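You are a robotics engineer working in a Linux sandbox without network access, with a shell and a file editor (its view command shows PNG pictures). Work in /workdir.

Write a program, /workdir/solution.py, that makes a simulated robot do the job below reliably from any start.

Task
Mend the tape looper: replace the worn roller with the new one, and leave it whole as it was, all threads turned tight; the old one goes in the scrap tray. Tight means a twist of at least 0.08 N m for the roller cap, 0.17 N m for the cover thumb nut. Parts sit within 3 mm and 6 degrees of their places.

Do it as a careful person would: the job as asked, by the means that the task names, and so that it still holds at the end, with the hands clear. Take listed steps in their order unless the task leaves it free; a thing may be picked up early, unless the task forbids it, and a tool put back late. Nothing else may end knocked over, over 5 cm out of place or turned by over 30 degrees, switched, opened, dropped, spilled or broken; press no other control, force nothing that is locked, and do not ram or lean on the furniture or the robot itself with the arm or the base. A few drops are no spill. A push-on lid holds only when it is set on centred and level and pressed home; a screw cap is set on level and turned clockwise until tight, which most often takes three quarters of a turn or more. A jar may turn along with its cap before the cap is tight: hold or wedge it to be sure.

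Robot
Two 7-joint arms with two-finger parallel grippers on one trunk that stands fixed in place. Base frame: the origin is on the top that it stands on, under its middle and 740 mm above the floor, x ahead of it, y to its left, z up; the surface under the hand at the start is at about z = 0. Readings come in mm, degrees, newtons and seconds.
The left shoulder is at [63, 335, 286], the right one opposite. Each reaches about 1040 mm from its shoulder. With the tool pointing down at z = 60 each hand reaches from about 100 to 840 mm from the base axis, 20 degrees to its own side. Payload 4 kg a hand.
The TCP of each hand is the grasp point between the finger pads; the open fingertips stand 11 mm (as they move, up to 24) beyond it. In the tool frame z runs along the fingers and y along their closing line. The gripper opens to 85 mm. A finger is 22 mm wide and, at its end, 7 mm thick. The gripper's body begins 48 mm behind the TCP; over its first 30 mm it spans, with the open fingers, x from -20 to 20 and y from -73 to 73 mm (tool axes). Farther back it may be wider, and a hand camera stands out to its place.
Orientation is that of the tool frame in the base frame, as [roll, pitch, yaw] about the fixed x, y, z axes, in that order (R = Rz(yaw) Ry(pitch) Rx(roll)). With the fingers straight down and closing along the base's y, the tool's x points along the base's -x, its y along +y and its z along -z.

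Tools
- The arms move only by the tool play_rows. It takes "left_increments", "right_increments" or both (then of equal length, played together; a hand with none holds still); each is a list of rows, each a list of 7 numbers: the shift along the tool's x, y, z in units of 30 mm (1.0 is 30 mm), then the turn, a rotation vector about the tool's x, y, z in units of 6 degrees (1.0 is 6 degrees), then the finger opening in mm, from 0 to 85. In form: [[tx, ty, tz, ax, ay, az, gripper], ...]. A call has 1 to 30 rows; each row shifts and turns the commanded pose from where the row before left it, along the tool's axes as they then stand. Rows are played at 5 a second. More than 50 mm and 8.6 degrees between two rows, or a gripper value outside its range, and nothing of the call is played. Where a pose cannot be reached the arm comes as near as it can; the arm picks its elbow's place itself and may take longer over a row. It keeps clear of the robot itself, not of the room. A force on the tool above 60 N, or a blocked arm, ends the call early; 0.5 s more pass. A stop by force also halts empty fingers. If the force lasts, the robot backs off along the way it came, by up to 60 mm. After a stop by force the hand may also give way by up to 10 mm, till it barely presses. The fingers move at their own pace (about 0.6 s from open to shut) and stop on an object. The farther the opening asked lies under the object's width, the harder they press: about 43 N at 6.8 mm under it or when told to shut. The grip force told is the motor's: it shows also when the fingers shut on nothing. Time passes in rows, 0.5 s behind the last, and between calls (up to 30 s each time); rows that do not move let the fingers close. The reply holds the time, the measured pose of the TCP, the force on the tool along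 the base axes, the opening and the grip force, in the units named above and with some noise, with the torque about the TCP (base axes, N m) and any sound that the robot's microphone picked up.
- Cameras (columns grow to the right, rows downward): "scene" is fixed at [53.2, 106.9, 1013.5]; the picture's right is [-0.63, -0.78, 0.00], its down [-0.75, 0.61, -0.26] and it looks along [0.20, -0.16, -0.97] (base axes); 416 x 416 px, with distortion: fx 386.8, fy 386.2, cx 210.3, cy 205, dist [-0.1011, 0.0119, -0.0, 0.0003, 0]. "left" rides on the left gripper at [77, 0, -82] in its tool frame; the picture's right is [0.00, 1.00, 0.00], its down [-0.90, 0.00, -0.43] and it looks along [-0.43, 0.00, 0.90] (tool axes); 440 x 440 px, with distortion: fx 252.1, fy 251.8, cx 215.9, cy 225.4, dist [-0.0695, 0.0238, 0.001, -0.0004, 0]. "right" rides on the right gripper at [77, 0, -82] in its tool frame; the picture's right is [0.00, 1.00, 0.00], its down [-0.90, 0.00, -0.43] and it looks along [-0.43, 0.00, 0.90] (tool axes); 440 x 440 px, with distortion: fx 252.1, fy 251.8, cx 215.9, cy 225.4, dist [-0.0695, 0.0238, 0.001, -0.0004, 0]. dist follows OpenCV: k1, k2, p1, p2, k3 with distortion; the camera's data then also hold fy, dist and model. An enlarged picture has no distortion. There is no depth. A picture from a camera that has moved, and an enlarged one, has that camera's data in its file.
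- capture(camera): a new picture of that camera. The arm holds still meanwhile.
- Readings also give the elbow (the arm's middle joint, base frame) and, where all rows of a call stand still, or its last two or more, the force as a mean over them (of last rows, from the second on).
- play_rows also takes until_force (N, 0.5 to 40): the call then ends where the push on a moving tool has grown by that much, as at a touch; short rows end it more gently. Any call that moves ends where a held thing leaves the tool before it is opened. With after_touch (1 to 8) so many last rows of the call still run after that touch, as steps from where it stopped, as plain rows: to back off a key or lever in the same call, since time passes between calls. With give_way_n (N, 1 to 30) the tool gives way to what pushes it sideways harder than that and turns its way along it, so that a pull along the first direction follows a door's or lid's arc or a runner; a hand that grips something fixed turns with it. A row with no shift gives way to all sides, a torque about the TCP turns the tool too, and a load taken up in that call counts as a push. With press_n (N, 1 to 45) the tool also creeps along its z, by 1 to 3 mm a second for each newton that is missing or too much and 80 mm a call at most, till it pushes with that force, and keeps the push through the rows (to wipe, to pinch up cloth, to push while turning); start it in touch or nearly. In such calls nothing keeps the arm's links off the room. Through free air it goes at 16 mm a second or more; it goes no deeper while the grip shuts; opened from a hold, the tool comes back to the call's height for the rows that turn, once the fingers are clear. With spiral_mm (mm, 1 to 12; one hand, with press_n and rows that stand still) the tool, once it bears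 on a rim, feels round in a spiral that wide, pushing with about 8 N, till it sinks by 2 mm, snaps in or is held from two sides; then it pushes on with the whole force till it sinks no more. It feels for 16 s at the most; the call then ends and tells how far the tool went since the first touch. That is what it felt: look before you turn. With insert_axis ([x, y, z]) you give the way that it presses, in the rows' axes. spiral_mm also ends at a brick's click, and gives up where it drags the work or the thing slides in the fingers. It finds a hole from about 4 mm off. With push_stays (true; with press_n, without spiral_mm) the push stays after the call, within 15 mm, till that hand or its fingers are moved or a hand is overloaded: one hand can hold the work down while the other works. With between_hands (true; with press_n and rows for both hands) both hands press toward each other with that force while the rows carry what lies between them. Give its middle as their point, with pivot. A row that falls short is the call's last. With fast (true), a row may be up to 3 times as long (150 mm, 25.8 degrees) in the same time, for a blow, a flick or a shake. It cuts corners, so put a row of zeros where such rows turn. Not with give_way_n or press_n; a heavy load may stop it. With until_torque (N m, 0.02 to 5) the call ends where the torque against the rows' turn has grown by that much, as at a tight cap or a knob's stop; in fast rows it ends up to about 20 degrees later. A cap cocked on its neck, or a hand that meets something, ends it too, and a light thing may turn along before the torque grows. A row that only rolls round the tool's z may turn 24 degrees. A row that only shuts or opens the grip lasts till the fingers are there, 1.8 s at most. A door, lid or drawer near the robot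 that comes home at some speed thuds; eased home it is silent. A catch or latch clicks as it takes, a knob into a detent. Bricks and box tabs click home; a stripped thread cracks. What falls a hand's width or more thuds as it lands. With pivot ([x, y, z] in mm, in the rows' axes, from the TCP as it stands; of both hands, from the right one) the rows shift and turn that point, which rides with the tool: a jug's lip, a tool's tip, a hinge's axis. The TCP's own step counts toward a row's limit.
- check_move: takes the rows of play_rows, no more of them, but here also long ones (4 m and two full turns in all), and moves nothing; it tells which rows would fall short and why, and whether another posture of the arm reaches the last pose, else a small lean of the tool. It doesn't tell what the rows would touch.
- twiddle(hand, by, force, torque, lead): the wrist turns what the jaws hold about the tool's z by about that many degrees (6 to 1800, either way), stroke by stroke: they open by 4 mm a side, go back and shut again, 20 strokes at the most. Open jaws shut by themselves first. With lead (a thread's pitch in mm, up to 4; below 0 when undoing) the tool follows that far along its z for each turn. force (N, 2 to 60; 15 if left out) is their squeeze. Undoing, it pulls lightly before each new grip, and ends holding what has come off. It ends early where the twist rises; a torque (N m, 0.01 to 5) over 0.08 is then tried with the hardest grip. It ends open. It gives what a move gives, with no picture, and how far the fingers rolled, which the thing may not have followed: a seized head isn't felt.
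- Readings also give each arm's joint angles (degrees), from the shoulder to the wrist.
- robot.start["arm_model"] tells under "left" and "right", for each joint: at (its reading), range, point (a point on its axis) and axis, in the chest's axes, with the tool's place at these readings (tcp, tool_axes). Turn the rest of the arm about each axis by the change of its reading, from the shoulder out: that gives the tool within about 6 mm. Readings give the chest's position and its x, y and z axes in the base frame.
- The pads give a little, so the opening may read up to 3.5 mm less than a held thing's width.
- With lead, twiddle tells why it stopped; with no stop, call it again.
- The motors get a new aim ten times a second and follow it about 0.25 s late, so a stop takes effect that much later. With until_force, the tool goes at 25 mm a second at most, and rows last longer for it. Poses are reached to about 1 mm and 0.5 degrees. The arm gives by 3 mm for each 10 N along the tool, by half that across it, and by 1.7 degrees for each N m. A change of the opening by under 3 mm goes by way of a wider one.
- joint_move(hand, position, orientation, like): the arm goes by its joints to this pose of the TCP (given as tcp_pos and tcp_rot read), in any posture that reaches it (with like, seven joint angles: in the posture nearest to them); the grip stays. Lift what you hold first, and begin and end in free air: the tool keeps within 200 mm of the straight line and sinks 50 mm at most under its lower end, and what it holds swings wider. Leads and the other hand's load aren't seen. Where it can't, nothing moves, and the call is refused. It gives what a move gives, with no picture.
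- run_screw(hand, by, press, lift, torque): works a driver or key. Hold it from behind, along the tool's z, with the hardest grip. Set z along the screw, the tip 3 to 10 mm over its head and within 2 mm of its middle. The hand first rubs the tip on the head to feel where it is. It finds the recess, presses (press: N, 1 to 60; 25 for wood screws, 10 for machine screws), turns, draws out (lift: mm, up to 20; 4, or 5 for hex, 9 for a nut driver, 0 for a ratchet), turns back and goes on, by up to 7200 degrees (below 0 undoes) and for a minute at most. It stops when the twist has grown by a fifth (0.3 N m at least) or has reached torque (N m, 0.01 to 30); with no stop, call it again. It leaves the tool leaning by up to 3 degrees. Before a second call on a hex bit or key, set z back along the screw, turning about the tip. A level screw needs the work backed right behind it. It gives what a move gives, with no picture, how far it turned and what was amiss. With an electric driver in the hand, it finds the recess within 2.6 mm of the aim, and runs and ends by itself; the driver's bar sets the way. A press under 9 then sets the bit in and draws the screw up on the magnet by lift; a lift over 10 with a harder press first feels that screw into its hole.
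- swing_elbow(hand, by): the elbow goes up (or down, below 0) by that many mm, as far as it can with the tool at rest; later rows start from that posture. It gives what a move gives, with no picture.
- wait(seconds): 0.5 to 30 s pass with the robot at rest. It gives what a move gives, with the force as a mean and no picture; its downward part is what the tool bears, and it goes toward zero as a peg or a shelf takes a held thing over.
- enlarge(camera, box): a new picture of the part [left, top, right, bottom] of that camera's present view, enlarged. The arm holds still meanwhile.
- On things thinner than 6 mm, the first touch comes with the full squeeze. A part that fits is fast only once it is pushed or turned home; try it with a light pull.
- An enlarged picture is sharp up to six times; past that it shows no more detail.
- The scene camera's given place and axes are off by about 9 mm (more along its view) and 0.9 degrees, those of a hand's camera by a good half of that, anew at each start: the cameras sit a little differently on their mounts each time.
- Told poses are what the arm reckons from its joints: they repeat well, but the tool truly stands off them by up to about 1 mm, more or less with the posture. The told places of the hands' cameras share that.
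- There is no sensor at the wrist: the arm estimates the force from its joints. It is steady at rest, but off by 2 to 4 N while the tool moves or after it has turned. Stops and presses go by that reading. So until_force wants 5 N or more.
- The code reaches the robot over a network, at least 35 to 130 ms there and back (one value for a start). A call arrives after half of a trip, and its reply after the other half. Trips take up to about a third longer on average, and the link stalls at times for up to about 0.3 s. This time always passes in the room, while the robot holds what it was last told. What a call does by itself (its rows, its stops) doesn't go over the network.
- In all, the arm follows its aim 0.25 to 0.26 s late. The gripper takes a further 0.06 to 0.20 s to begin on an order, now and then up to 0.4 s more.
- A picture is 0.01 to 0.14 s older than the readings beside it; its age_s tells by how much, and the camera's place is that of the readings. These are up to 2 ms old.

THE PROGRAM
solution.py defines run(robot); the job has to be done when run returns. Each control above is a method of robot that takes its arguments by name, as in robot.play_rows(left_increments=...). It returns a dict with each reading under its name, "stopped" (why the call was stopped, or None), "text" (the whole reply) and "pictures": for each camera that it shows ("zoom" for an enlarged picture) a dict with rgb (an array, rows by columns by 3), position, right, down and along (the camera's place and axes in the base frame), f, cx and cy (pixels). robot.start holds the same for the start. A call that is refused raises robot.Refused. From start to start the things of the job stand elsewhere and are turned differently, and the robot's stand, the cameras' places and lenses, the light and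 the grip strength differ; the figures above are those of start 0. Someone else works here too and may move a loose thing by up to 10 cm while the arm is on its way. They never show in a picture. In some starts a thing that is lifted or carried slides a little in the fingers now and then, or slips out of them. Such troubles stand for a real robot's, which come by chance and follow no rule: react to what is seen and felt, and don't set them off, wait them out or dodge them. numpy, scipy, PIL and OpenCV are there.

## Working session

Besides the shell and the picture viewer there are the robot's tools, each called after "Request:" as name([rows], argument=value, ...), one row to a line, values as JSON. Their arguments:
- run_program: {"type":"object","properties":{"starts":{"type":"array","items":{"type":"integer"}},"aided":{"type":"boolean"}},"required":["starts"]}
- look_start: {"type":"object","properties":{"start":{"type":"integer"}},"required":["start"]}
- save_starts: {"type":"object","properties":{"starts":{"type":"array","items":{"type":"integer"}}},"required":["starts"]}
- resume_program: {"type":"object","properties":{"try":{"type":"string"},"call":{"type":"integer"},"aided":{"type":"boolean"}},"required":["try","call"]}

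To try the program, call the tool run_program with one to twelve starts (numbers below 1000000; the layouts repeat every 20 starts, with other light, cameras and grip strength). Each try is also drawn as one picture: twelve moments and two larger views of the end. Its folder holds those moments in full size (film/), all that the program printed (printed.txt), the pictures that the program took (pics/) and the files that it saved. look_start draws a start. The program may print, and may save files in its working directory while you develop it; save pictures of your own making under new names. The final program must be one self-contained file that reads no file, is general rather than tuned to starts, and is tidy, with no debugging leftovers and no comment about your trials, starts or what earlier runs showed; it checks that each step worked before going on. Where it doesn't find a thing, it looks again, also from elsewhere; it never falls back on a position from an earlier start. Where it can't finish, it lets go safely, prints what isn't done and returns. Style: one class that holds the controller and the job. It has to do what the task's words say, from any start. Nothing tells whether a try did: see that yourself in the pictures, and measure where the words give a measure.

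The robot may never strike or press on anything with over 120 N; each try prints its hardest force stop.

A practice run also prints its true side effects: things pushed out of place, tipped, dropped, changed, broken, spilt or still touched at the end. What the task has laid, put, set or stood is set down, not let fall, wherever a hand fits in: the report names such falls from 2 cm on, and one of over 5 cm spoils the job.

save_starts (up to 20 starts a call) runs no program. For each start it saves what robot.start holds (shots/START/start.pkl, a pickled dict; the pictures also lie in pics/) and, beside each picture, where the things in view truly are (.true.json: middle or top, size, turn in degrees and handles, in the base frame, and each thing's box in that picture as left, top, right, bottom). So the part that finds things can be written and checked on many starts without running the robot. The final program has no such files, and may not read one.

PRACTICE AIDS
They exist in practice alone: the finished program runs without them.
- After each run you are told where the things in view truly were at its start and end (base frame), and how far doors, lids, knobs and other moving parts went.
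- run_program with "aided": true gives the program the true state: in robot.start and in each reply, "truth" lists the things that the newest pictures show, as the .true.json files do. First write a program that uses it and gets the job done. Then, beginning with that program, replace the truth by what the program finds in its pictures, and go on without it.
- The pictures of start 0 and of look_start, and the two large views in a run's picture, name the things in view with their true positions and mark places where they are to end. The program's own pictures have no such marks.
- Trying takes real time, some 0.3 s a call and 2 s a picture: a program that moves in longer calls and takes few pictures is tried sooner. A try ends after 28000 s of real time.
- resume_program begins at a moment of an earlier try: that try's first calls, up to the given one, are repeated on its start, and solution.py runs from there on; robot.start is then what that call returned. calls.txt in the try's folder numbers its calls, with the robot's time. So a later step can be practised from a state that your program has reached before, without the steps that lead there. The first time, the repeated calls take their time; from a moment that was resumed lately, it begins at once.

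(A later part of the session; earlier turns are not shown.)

View /tmp/all.png

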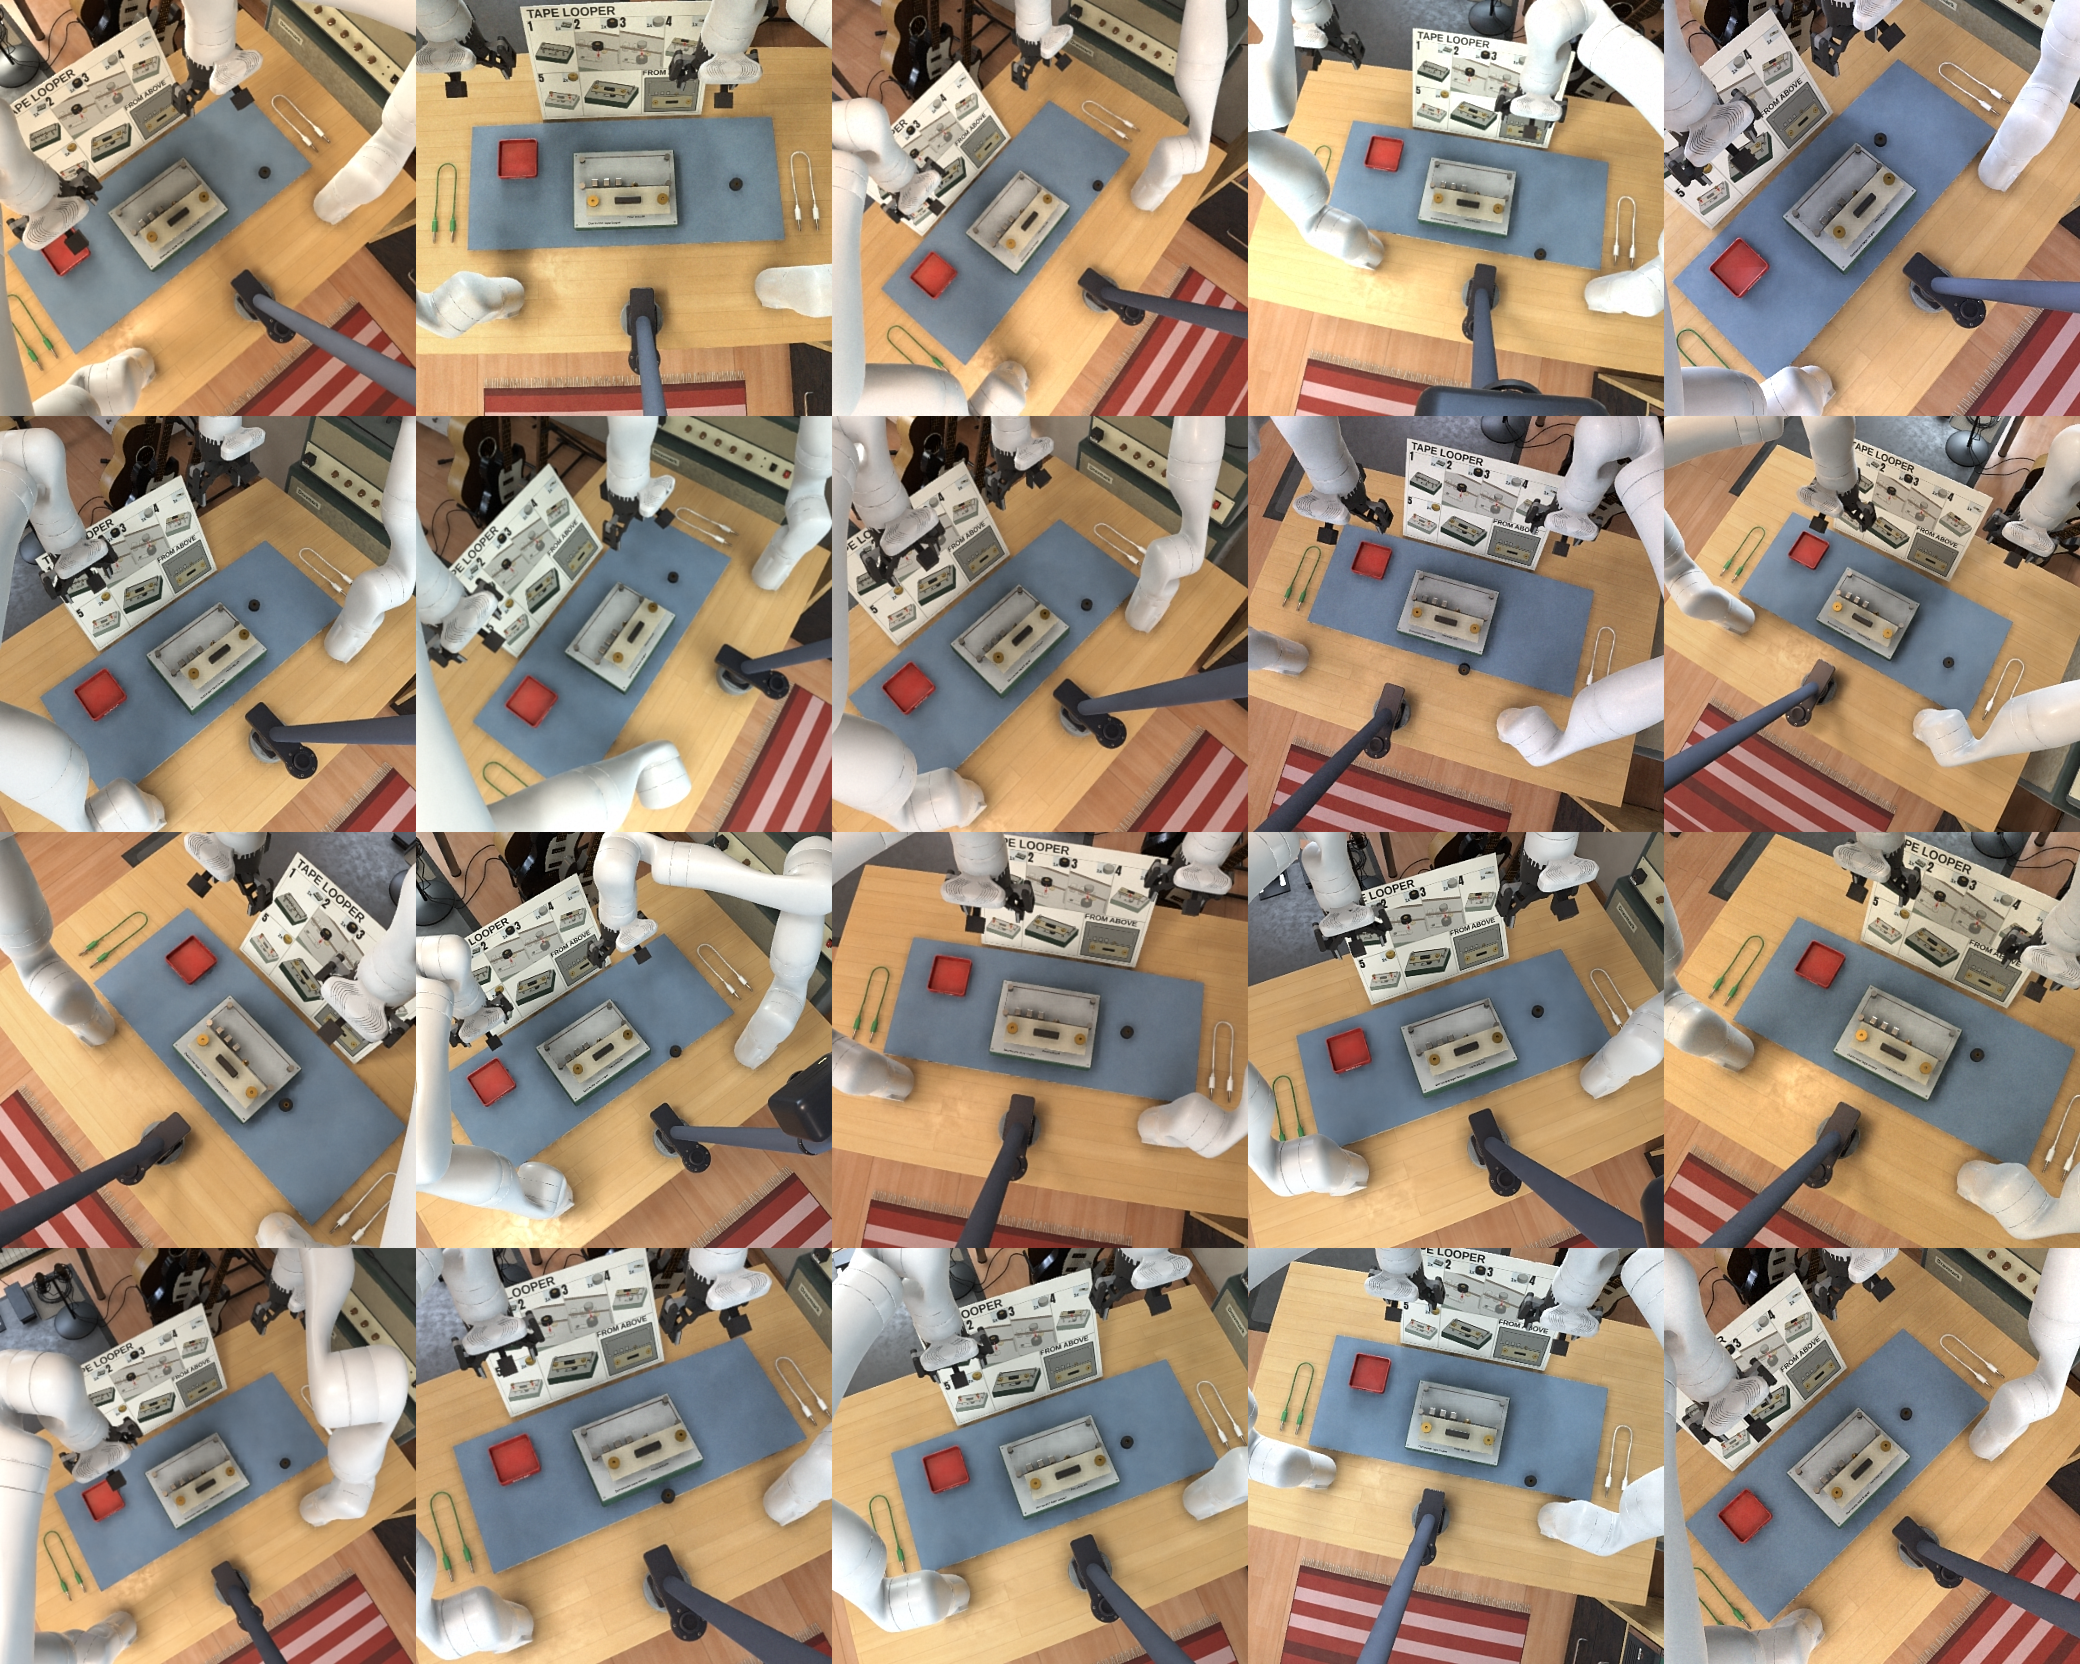

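```bash
mkdir -p /workdir/dev; cd /workdir; cat > dev/base.py <<'E'
import numpy as np, cv2, pickle, json
from scipy.spatial.transform import Rotation as Rot
from PIL import Image

def down(yaw=0.0, tilt=0.0):
    """tool pointing down; yaw 0: tool x = -base x; tilt about tool y"""
    return Rot.from_euler('z', yaw, degrees=True).as_matrix() @ np.diag([-1.,1,-1]) @ Rot.from_euler('y', tilt, degrees=True).as_matrix()

class B:
    def __init__(s, robot):
        s.r = robot; s.last = robot.start
        s.grip = {h: (85. if robot.start[h+'_grip_force']<1 else max(0,robot.start[h+'_opening']-4)) for h in ('left','right')}
        s.n=0; s.shots=[]
    def call(s, name, show=True, **k):
        o = getattr(s.r, name)(**k)
        if 'left_tcp_pos' in o: s.last = o
        if show:
            kk={a:b for a,b in k.items() if 'increments' not in a}
            h = k.get('hand') or ('left' if 'left_increments' in k else 'right')
            extra=[l for l in o['text'].split('\n') if not l.startswith(('left_','right_','chest','time'))]
            print(name, kk, 't',o.get('time'), h, [o.get(h+'_'+x) for x in ('tcp_pos','tcp_rot','force','wrist_torque','opening','grip_force','joint angles')], 'STOP' , o['stopped'], extra)
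        return o
    def pose(s, h):
        return np.array(s.last[h+'_tcp_pos'],float), Rot.from_euler('xyz', s.last[h+'_tcp_rot'], degrees=True).as_matrix()
    def move(s, h, p=None, R=None, grip=None, step=40, rstep=8, hold=0, **k):
        p0,R0 = s.pose(h)
        p = p0 if p is None else np.array(p,float); R = R0 if R is None else R
        if grip is not None: s.grip[h]=grip
        rv = Rot.from_matrix(R0.T@R).as_rotvec()
        n = max(1,int(np.ceil(max(np.linalg.norm(p-p0)/step, np.degrees(np.linalg.norm(rv))/rstep))))
        rows=[]
        for i in range(n):
            Ri = R0@Rot.from_rotvec(rv*i/n).as_matrix()
            rows.append([*(Ri.T@(p-p0)/n/30), *(np.degrees(rv)/n/6), s.grip[h]])
        rows += [[0]*6+[s.grip[h]]]*hold
        rows=[[float(x) for x in r] for r in rows]
        for i in range(0,len(rows),30):
            o = s.call('play_rows', **{h+'_increments':rows[i:i+30]}, **k)
            if o['stopped']: break
        return o
    def rows(s,h,rows,**k):
        s.grip[h]=rows[-1][6]
        return s.call('play_rows', **{h+'_increments':[[float(x) for x in r] for r in rows]}, **k)
    def snap(s, cam, name, box=None):
        if box is None:
            o=s.call('capture',show=False,camera=cam); pic=o['pictures'][cam]
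        else:
            o=s.call('enlarge',show=False,camera=cam,box=[int(b) for b in box]); pic=o['pictures']['zoom']
        pic=dict(pic); pic['truth']=o.get('truth'); pic['box']=box
        pic['readings']={k:v for k,v in s.last.items() if k not in('pictures','text','truth')}
        pickle.dump(pic,open(name+'.pkl','wb'))
        Image.fromarray(pic['rgb']).save(name+'.png')
        return pic
    def lookat(s,h,target,dist,yaw=0,tilt=0):
        R=down(yaw,tilt)
        cam=np.array(target,float)-R@np.array([-.43,0,.903])*dist
        return s.move(h,cam-R@np.array([77,0,-82.]),R)

def project(pic, P):
    d=np.atleast_2d(P)-pic['position']
    z=d@pic['along']; x=d@pic['right']/z; y=d@pic['down']/z
    if pic.get('dist') is not None:
        k1,k2,p1,p2,k3=pic['dist']; r2=x*x+y*y; g=1+k1*r2+k2*r2**2+k3*r2**3
        x,y=x*g+2*p1*x*y+p2*(r2+2*x*x), y*g+p1*(r2+2*y*y)+2*p2*x*y
    return np.stack([pic['cx']+pic['f']*x, pic['cy']+pic.get('fy',pic['f'])*y],-1)
E
cat dev/base.py > solution.py; cat >> solution.py <<'E'
def run(robot):
    b=B(robot)
    print(robot.start.get('truth'))
    sc=robot.start['pictures']['scene']
    o=b.move('left',[350,400,350]); print(o.keys(), o['pictures'].keys()); print(o['text'])
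    b.move('right',[350,-350,350])
    b.snap('scene','s0')
    p=b.snap('scene','leaf',[100,0,300,130]); print({k:v for k,v in p.items() if k not in('rgb','readings','truth')}, p['rgb'].shape)
    b.snap('scene','leaf1',[105,5,205,75])
    b.snap('scene','leaf2',[195,5,295,75])
    b.snap('scene','leaf3',[110,55,210,125])
    b.snap('scene','leaf4',[195,55,295,125])
    b.snap('scene','loop',[150,135,270,240])
    b.lookat('right',[270,23,100],250,0,25); b.snap('right','r0')
    b.lookat('right',[270,-20,80],220,90,-35); b.snap('right','r1'); b.snap('right','r1z',[110,110,330,330])
    b.lookat('right',[270,23,100],300,90,0)
    b.lookat('right',[270,23,100],300,170,0)
    b.lookat('right',[290,10,70],230,170,-20); b.snap('right','r2');b.snap('right','r2z',[110,110,330,330])
E
```

```text
(no output)
```

Request:
run_program(starts=[1], aided=true)

```text
start 1: the program ran to its end; ended at 17 s after 19 calls; force stops 0; side effects: none; picture: runs/002_start1/film.png
truly, at the start (base frame, mm): new roller middle [320.0, -253.0, 17.0], turned 24.0 degrees; roller cover middle [270.0, 23.0, 109.0], turned -90.0 degrees; cover thumb nut middle [270.0, 102.0, 110.0], turned -90.0 degrees; cover thumb nut middle [270.0, -55.0, 110.0], turned -90.0 degrees; scrap tray top [405.0, 300.0, 13.0], turned -90.0 degrees; tape looper leaflet middle [613.0, 30.0, 133.0], turned -90.0 degrees; scrap tray middle [405.0, 300.0, 20.0], turned -90.0 degrees; tape looper middle [310.0, 30.0, 61.0], turned -90.0 degrees; repair project board middle [340.0, 30.0, 5.0], turned -90.0 degrees
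truly, at the end (base frame, mm): new roller middle [320.0, -253.0, 17.0], turned 24.0 degrees; roller cover middle [270.0, 23.0, 109.0], turned -90.0 degrees; cover thumb nut middle [270.0, 102.0, 110.0], turned -90.0 degrees; cover thumb nut middle [270.0, -55.0, 110.0], turned -90.0 degrees; scrap tray top [405.0, 300.0, 13.0], turned -90.0 degrees; tape looper middle [310.0, 30.0, 61.0], turned -90.0 degrees; repair project board middle [340.0, 30.0, 5.0], turned -90.0 degrees; scrap tray middle [405.0, 300.0, 20.0], turned -90.0 degrees; tape looper leaflet middle [613.0, 30.0, 133.0], turned -90.0 degrees
127.2, 327.8]
right_tcp_rot: [-180.0, 0.0, 180.0]
right_force: [0.5, -0.3, 0.0]
right_wrist_torque: [-0.15, 0.01, -0.14]
right_opening: 85.1
right_grip_force: 0.0
right_joint angles: [2.5, 20.8, -37.1, 81.5, 12.5, 81.9, 140.4]
right_elbow: [206.0, -330.0, 681.0]
left joints allow a turn about the tool's z of: [50.0, -360.0]
chest position: [0.1, 0.1, 285.6]
chest axes: [[1.0, 0.0001, 0.0], [-0.0001, 1.0, 0.0], [0.0, 0.0, 1.0]]
play_rows {} t 5.1 right [[349.6, -349.8, 350.9], [179.9, 0.1, 179.9], [2.1, -0.7, 0.0], [0.05, 0.32, -0.04], 85.1, 0.1, [-76.7, 30.2, -109.0, 99.7, 28.3, 90.8, 145.4]] STOP None ["right joints allow a turn about the tool's z of: [360.0, -60.0]"]
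{'position': array([ 102.2,   32.4, 1015.9]), 'right': array([-0.0366, -0.9993,  0.    ]), 'down': array([-0.9832,  0.036 , -0.179 ]), 'along': array([ 0.1789, -0.0066, -0.9838]), 'f': 804.3, 'cx': 229.7, 'cy': 453.0, 'age_s': 0.113, 'box': [100, 0, 300, 130]} (416, 416, 3)
play_rows {} t 8.7 right [[302.6, 24.0, 242.0], [-179.6, -25.2, -179.9], [1.1, -0.2, 0.2], [0.22, -0.02, 0.01], 85.1, 0.0, [11.8, 48.0, -64.8, 78.2, 18.7, 87.4, 107.0]] STOP None ["right joints allow a turn about the tool's z of: [350.0, -100.0]"]
play_rows {} t 12.2 right [[270.4, -101.4, 165.4], [-179.5, 35.5, -90.1], [5.1, -1.5, -0.3], [0.14, 0.67, 0.78], 85.1, 0.0, [-42.0, 58.4, -100.7, 142.1, 71.1, 36.8, 165.6]] STOP None ["right joints allow a turn about the tool's z of: [360.0, -20.0]"]
play_rows {} t 14.2 right [[270.4, -29.2, 288.5], [179.3, -0.2, -89.6], [4.9, -0.2, -0.7], [-0.07, 0.92, 0.21], 85.1, 0.1, [0.7, 38.5, -92.0, 97.4, 37.9, 85.5, 173.5]] STOP None ["right joints allow a turn about the tool's z of: [360.0, -30.0]"]
play_rows {} t 15.6 right [[287.3, -13.6, 287.4], [179.8, -0.2, -62.1], [2.9, 0.2, -2.8], [-0.06, 0.69, 0.32], 85.1, 0.1, [14.9, 68.0, -121.7, 94.4, 62.3, 117.4, 175.3]] STOP None ['right hand out of reach, approached as far as the arm can: row 4 (row 4: joint 6, 7 at its end (1 is at the shoulder); short by 4.0 mm and 4.0 degrees)', "right joints allow a turn about the tool's z of: [360.0, 0.0]"]
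play_rows {} t 16.3 right [[287.0, -13.9, 286.5], [-179.8, 0.1, -61.7], [3.6, -0.4, -2.3], [0.11, 0.78, 0.5], 85.1, 0.1, [14.7, 68.1, -121.9, 95.0, 62.5, 117.1, 175.6]] STOP None ['right hand out of reach, approached as far as the arm can: row 1 (row 1: joint 6, 7 at its end (1 is at the shoulder); short by 17.0 mm and 8.0 degrees)', "right joints allow a turn about the tool's z of: [360.0, 0.0]"]
```

```bash
cd /workdir/runs/002_start1; ls . pics; cat calls.txt | cut -c1-200; head -c 3500 printed.txt; cat > /workdir/dev/mont.py <<'E'
import sys,numpy as np
from PIL import Image, ImageDraw
out,cols,size=sys.argv[1],int(sys.argv[2]),int(sys.argv[3])
fs=sys.argv[4:]
rows=(len(fs)+cols-1)//cols
M=Image.new('RGB',(cols*size,rows*size))
for i,f in enumerate(fs):
    im=Image.open(f).convert('RGB').resize((size,size),Image.LANCZOS)
    ImageDraw.Draw(im).text((3,3),f[-34:],fill=(255,0,255))
    M.paste(im,(i%cols*size,i//cols*size))
M.save(out)
E
python3 /workdir/dev/mont.py /tmp/m.png 2 700 leaf1.png leaf2.png leaf3.png leaf4.png;python3 /workdir/dev/mont.py /tmp/m2.png 2 700 loop.png r0.png r1.png r1z.png
```

```text
.:
calls.txt
film
film.png
leaf.pkl
leaf.png
leaf1.pkl
leaf1.png
leaf2.pkl
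leaf2.png
leaf3.pkl
leaf3.png
leaf4.pkl
leaf4.png
loop.pkl
loop.png
pics
printed.txt
r0.pkl
r0.png
r1.pkl
r1.png
r1z.pkl
r1z.png
r2.pkl
r2.png
r2z.pkl
r2z.png
s0.pkl
s0.png
solution.py

pics:
000_left.json
000_left.png
000_right.json
000_right.png
000_scene.json
000_scene.png
004_scene.json
004_scene.png
005_zoom.json
005_zoom.png
006_zoom.json
006_zoom.png
007_zoom.json
007_zoom.png
008_zoom.json
008_zoom.png
009_zoom.json
009_zoom.png
010_zoom.json
010_zoom.png
012_right.json
012_right.png
015_right.json
015_right.png
016_zoom.json
016_zoom.png
020_right.json
020_right.png
021_zoom.json
021_zoom.png
1 1.6 s play_rows
2 5.1 s play_rows
3 5.1 s capture
4 5.3 s enlarge
5 5.4 s enlarge
6 5.6 s enlarge
7 5.8 s enlarge
8 5.9 s enlarge
9 6.0 s enlarge
10 8.7 s play_rows
11 8.8 s capture
12 12.2 s play_rows
13 12.3 s capture
14 12.4 s enlarge
15 14.2 s play_rows
16 15.6 s play_rows
17 16.3 s play_rows
18 16.4 s capture
19 16.5 s enlarge
[{'name': 'new roller', 'centre': [320.0, -253.0, 17.0], 'size': [32.0, 31.0, 15.0], 'yaw': 24.0, 'tilt': 0, 'foot_top_z': [9.0, 24.0]}, {'name': 'roller cover', 'centre': [270.0, 23.0, 109.0], 'size': [191.0, 64.0, 22.0], 'yaw': -90.0, 'tilt': 0, 'foot_top_z': [98.0, 120.0]}, {'name': 'cover thumb nut', 'centre': [270.0, 102.0, 110.0], 'size': [25.0, 25.0, 16.0], 'yaw': -90.0, 'tilt': 0, 'foot_top_z': [102.0, 118.0]}, {'name': 'cover thumb nut', 'centre': [270.0, -55.0, 110.0], 'size': [25.0, 25.0, 16.0], 'yaw': -90.0, 'tilt': 0, 'foot_top_z': [102.0, 118.0]}, {'name': 'scrap tray', 'top': [405.0, 300.0, 13.0], 'size': [88.0, 88.0], 'yaw': -90.0}, {'name': 'tape looper leaflet', 'centre': [613.0, 30.0, 133.0], 'size': [420.0, 193.0, 265.0], 'yaw': -90.0, 'tilt': 0, 'foot_top_z': [0.0, 265.0]}, {'name': 'scrap tray', 'centre': [405.0, 300.0, 20.0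], 'size': [100.0, 100.0, 22.0], 'yaw': -90.0, 'tilt': 0, 'foot_top_z': [9.0, 31.0]}, {'name': 'tape looper', 'centre': [310.0, 30.0, 61.0], 'size': [250.0, 190.0, 104.0], 'yaw': -90.0, 'tilt': 0, 'foot_top_z': [9.0, 113.0]}, {'name': 'repair project board', 'centre': [340.0, 30.0, 5.0], 'size': [800.0, 330.0, 9.0], 'yaw': -90.0, 'tilt': 0, 'foot_top_z': [0.0, 9.0]}]
play_rows {} t 1.6 left [[349.5, 399.9, 349.9], [-179.9, 0.3, 180.0], [1.2, 0.0, 1.7], [0.04, 0.19, 0.1], 85.1, 0.1, [-86.3, 28.3, -106.1, 99.0, 27.1, 89.2, 157.9]] STOP None ["left joints allow a turn about the tool's z of: [50.0, -360.0]"]
dict_keys(['stopped', 'text', 'time', 'left_tcp_pos', 'left_tcp_rot', 'left_force', 'left_wrist_torque', 'left_opening', 'left_grip_force', 'left_joint angles', 'left_elbow', 'right_tcp_pos', 'right_tcp_rot', 'right_force', 'right_wrist_torque', 'right_opening', 'right_grip_force', 'right_joint angles', 'right_elbow', "left joints allow a turn about the tool's z of", 'chest position', 'chest axes', 'truth', 'pictures']) dict_keys([])
time: 1.6
left_tcp_pos: [349.5, 399.9, 349.9]
left_tcp_rot: [-179.9, 0.3, 180.0]
left_force: [1.2, 0.0, 1.7]
left_wrist_torque: [0.04, 0.19, 0.1]
left_opening: 85.1
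left_grip_force: 0.1
left_joint angles: [-86.3, 28.3, -106.1, 99.0, 27.1, 89.2, 157.9]
left_elbow: [59.0, 524.0, 659.0]
right_tcp_pos: [441.9, -127.2, 327.8]
right_tcp_rot: [-180.0, 0.0, 180.0]
right_force: [0.5, -0.3, 0.0]
right_wrist_torque: [-0.15, 0.01, -0.14]
right_opening: 85.1
right_grip_force: 0.0
right_joint angles: [2.5, 20.8, -37.1, 81.5, 12.5, 81.9, 140.4]
right_elbow: [206.0, -330.0, 681.0]
left joints allow a turn about the tool's z of: [50.0, -360.0]
chest position: [0.1, 0.1, 285.6]
chest axes: [[1.0, 0.0001, 0.0], [-0.0001, 1.0, 0.0], [0.0, 0.0, 1.0]]
play_rows {} t 5.1 right [[349.6, -349.8, 350.9], [179.9, 0.1, 179.9], [2.1, -0.7, 0.0], [0.05, 0.32, -0.04], 85.1, 0.1, [-76.7, 30.2, -109.0, 99.7, 28.3, 90.8, 145.4]] STOP None ["right joints allow a turn about the tool's z of: [360.0, -60.0]"]
{'position': array([ 102.2,   32.4, 1015.9]), 'right': array([-0.0366, -0.9993,  0.    ]), 'down': array([-0.9832,  0.036 , -0.179 ]), 'along': array([ 0.1789, -0.0066, -0.9838]), 'f': 804.3, 'cx': 229.7, 'cy': 453.0, 'age_s': 0.113, 'box': [100, 0, 300, 130]} (416, 416, 3)
play_rows {} t 8.7 right [[302.6, 24.0, 242.0], [-179.6, -25.2, -179.9], [1.1, -0.2, 0.2], [0.22, -0.02, 0.01], 85.1, 0.0, [11.8, 48.0, -64.8, 78.2, 18.7, 87.4, 107.0]] STOP None ["right joints allow a turn about the tool's z of: [350.0, -100.0]"]
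play_rows {} t 12.2 right [[270.4, -101.4, 165.4], [-179.5, 35.5, -90.1], [5.1, -1
```

View /tmp/m.png

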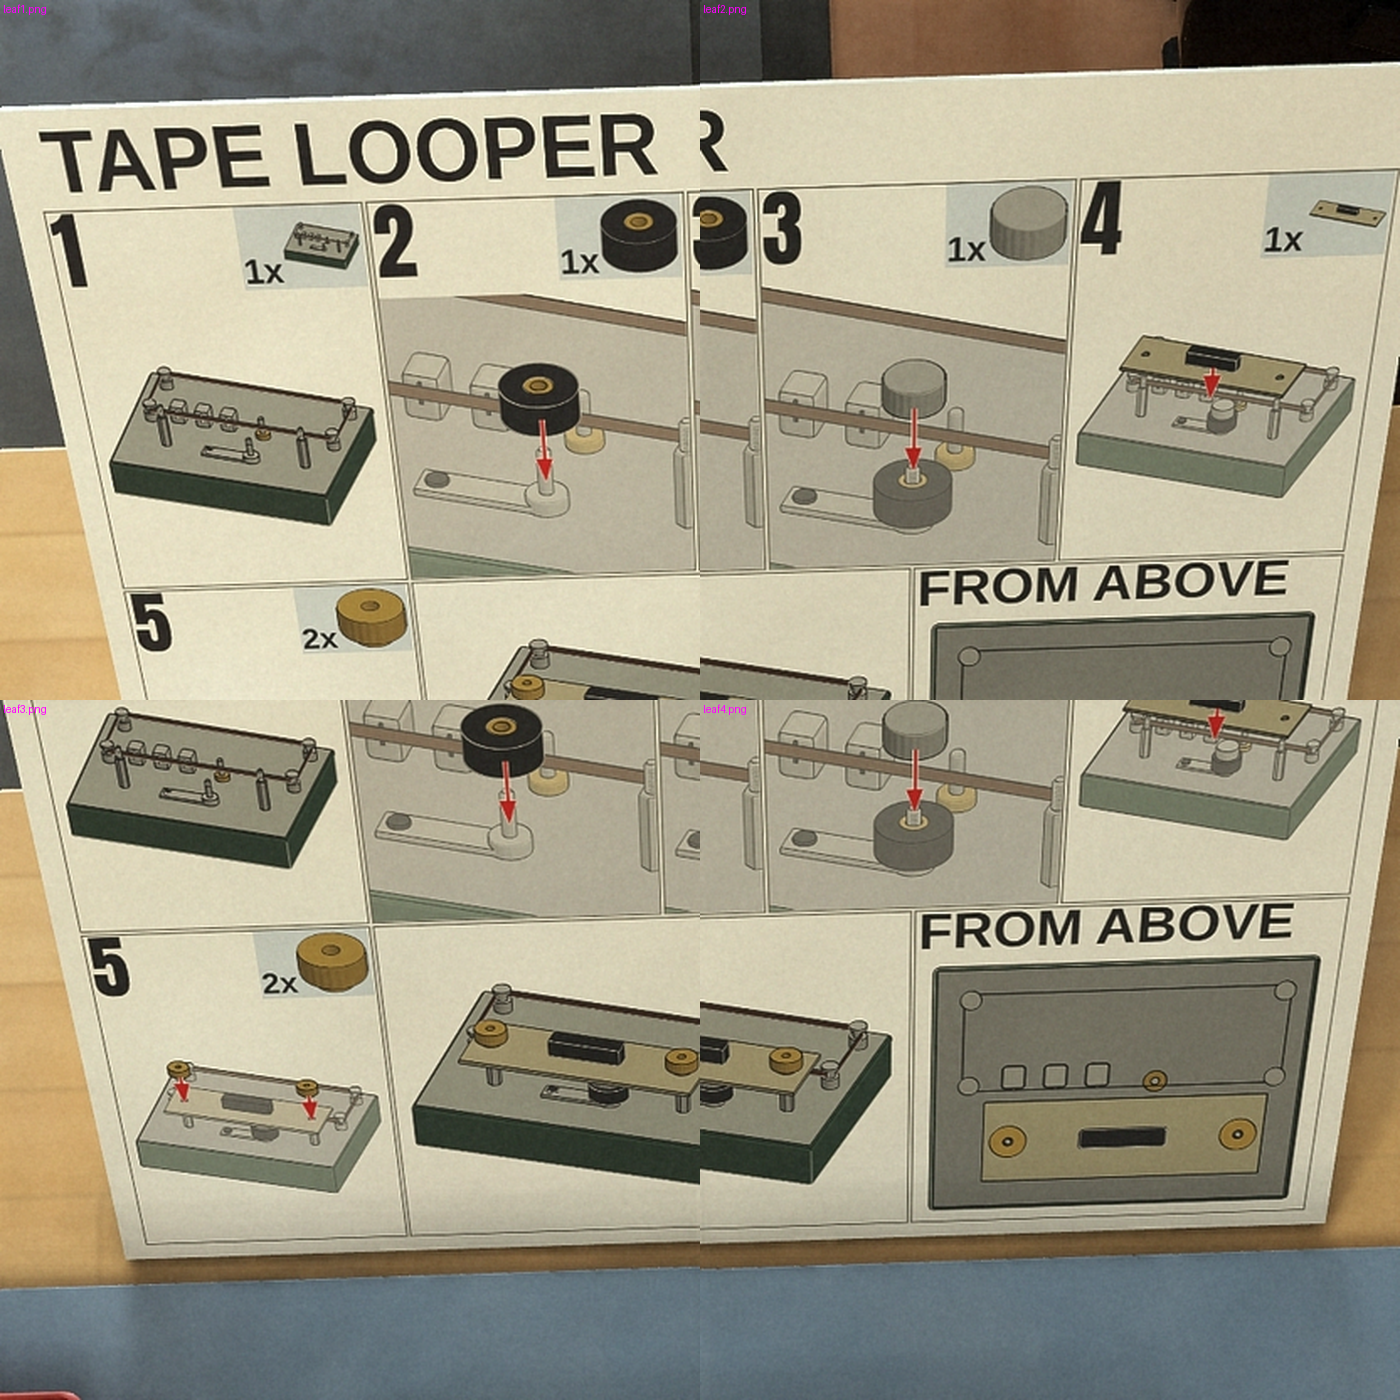

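View /tmp/m2.png

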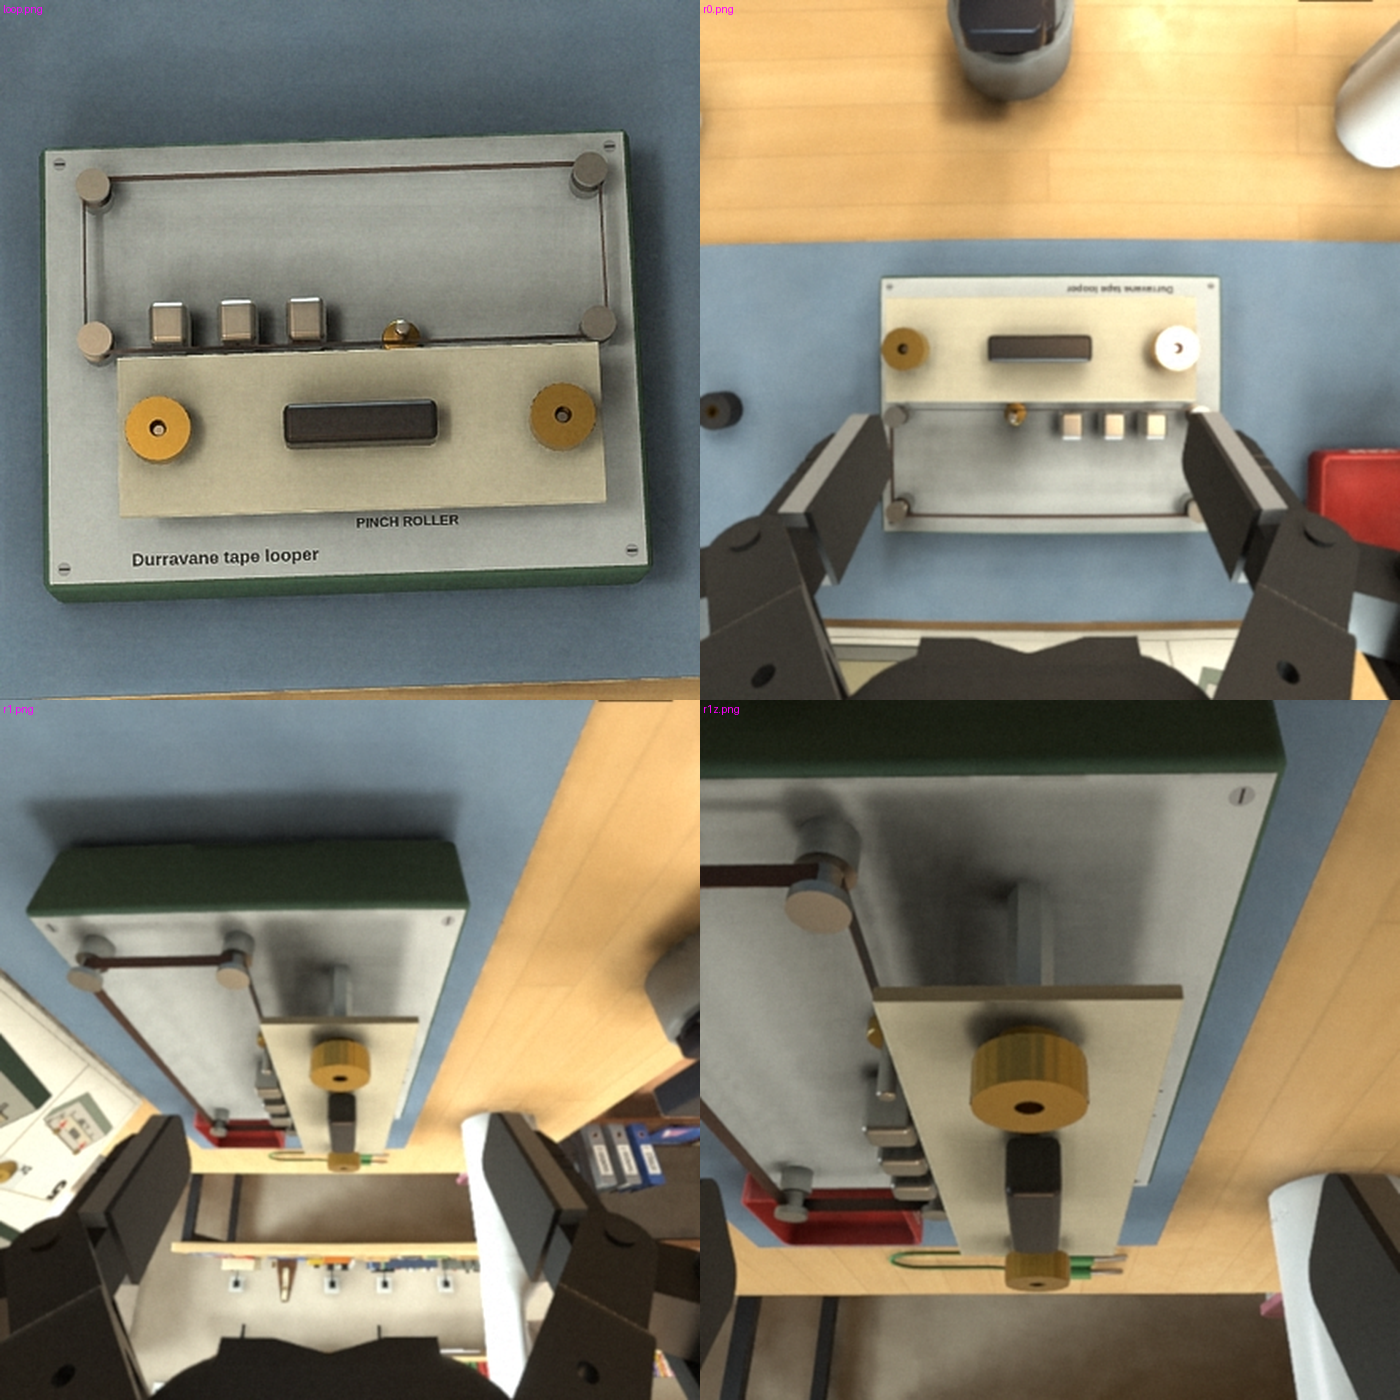

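```bash
cd /workdir; cat dev/base.py > solution.py; cat >> solution.py <<'E'
def run(robot):
    b=B(robot)
    b.move('left',[350,400,350])
    R=down(-90)
    b.move('right',[400,-200,150],R)
    for g in (85,60,45,33,25,15,0):
        b.move('right',[400,-200,42],R,grip=g,hold=4)
        b.move('right',[400,-200,12],R,step=1.5,until_force=6)
        b.call('wait',seconds=0.5)
    b.move('right',[400,-200,200],R,grip=45)
    b.move('right',[270,-55,170],R,hold=2); b.snap('right','a0');b.snap('right','a0z',[160,160,280,280])
    b.move('right',[270,-55,129],R,step=10,hold=2); b.snap('right','a1')
    b.move('right',[270,-55,129],R,grip=22,hold=4); b.snap('right','a2');b.snap('right','a2z',[160,230,280,350])
    for i in range(4):
        o=b.call('twiddle',hand='right',by=-720,lead=-1,force=25); print(o['text'])
        p=b.snap('right',f'a3_{i}',[160,230,280,350]); print([t for t in p['truth'] if 'nut' in t['name']])
        if o['right_grip_force']>3: break
    b.move('right',[270,-55,170],R,step=5,until_force=10); b.snap('right','a4');b.snap('right','a4z',[140,190,300,350])
E
```

```text
(no output)
```

Request:
run_program(starts=[1], aided=true)

```text
start 1: the program ran to its end; ended at 271 s after 43 calls; force stops 0; side effects: tl nut2 is still touched; picture: runs/003_start1/film.png
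truly, at the start (base frame, mm): new roller middle [320.0, -253.0, 17.0], turned 24.0 degrees; roller cover middle [270.0, 23.0, 109.0], turned -90.0 degrees; cover thumb nut middle [270.0, 102.0, 110.0], turned -90.0 degrees; cover thumb nut middle [270.0, -55.0, 110.0], turned -90.0 degrees; scrap tray top [405.0, 300.0, 13.0], turned -90.0 degrees; tape looper leaflet middle [613.0, 30.0, 133.0], turned -90.0 degrees; scrap tray middle [405.0, 300.0, 20.0], turned -90.0 degrees; tape looper middle [310.0, 30.0, 61.0], turned -90.0 degrees; repair project board middle [340.0, 30.0, 5.0], turned -90.0 degrees
truly, at the end (base frame, mm): new roller middle [320.0, -253.0, 17.0], turned 24.0 degrees; roller cover middle [270.0, 23.0, 109.0], turned -90.0 degrees; cover thumb nut middle [270.0, 102.0, 110.0], turned -90.0 degrees; cover thumb nut middle [268.0, -56.0, 125.0], turned 131.0 degrees; scrap tray top [405.0, 300.0, 13.0], turned -90.0 degrees; tape looper middle [310.0, 30.0, 61.0], turned -90.0 degrees; repair project board middle [340.0, 30.0, 5.0], turned -90.0 degrees; tape looper leaflet middle [613.0, 30.0, 133.0], turned -90.0 degrees; scrap tray middle [405.0, 300.0, 20.0], turned -90.0 degrees
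, -1.3, -5.0]
right_mean force: [8.03, -1.15, -5.12]
right_wrist_torque: [0.32, 1.5, 0.72]
right_opening: 38.0
right_grip_force: 0.0
right_joint angles: [3.0, 47.5, -81.0, 118.4, 54.1, 65.2, 159.0]
right_elbow: [366.0, -325.1, 574.9]
chest position: [0.1, 0.1, 285.6]
chest axes: [[1.0, 0.0, 0.0], [0.0, 1.0, 0.0], [0.0, 0.0, 1.0]]
fingers rolled: -720.0
strokes: 5
[{'name': 'cover thumb nut', 'centre': [270.0, 102.0, 110.0], 'size': [25.0, 25.0, 16.0], 'yaw': -90.0, 'tilt': 0, 'foot_top_z': [102.0, 118.0]}, {'name': 'cover thumb nut', 'centre': [270.0, -55.0, 116.0], 'size': [25.0, 25.0, 16.0], 'yaw': -93.0, 'tilt': 0, 'foot_top_z': [108.0, 124.0]}]
twiddle {'hand': 'right', 'by': -720, 'lead': -1, 'force': 25} t 268.5 right [[269.9, -55.7, 141.5], [-179.2, -0.2, -71.2], [8.9, -0.8, -6.5], [0.14, 1.69, 0.85], 24.8, 35.6, [2.4, 55.4, -90.0, 118.2, 59.4, 74.7, 172.5]] STOP it has come off its thread and is still held ['fingers rolled: -200.0', 'strokes: 2', 'stopped: it has come off its thread and is still held']
time: 268.5
left_tcp_pos: [349.8, 399.7, 349.8]
left_tcp_rot: [180.0, 0.0, -180.0]
left_force: [-0.2, 1.0, 1.3]
left_wrist_torque: [-0.16, 0.1, 0.14]
left_opening: 85.1
left_grip_force: 0.0
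left_joint angles: [-85.6, 28.3, -105.7, 98.9, 27.2, 89.5, 157.6]
left_elbow: [60.9, 525.1, 659.0]
right_tcp_pos: [269.9, -55.7, 141.5]
right_tcp_rot: [-179.2, -0.2, -71.2]
right_force: [8.9, -0.8, -6.5]
right_wrist_torque: [0.14, 1.69, 0.85]
right_opening: 24.8
right_grip_force: 35.6
right_joint angles: [2.4, 55.4, -90.0, 118.2, 59.4, 74.7, 172.5]
right_elbow: [403.1, -327.9, 529.9]
chest position: [0.1, 0.1, 285.6]
chest axes: [[1.0, 0.0, 0.0], [0.0, 1.0, 0.0], [0.0, 0.0, 1.0]]
fingers rolled: -200.0
strokes: 2
stopped: it has come off its thread and is still held
[{'name': 'cover thumb nut', 'centre': [270.0, 102.0, 110.0], 'size': [25.0, 25.0, 16.0], 'yaw': -90.0, 'tilt': 0, 'foot_top_z': [102.0, 118.0]}, {'name': 'cover thumb nut', 'centre': [270.0, -56.0, 121.0], 'size': [25.0, 25.0, 16.0], 'yaw': 107.0, 'tilt': 1, 'foot_top_z': [112.0, 129.0]}]
play_rows {'until_force': 10} t 270.3 right [[268.0, -55.9, 145.9], [-179.4, -0.4, -47.2], [0.8, -0.6, 0.0], [0.17, 0.07, 0.06], 24.8, 9.1, [14.2, 87.8, -122.4, 118.3, 71.8, 117.4, 175.3]] STOP None ['right hand out of reach, approached as far as the arm can: row 4 (row 4: joint 6, 7 at its end (1 is at the shoulder); short by 2.0 mm and 7.0 degrees)', "right joints allow a turn about the tool's z of: [360.0, 0.0]"]
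```

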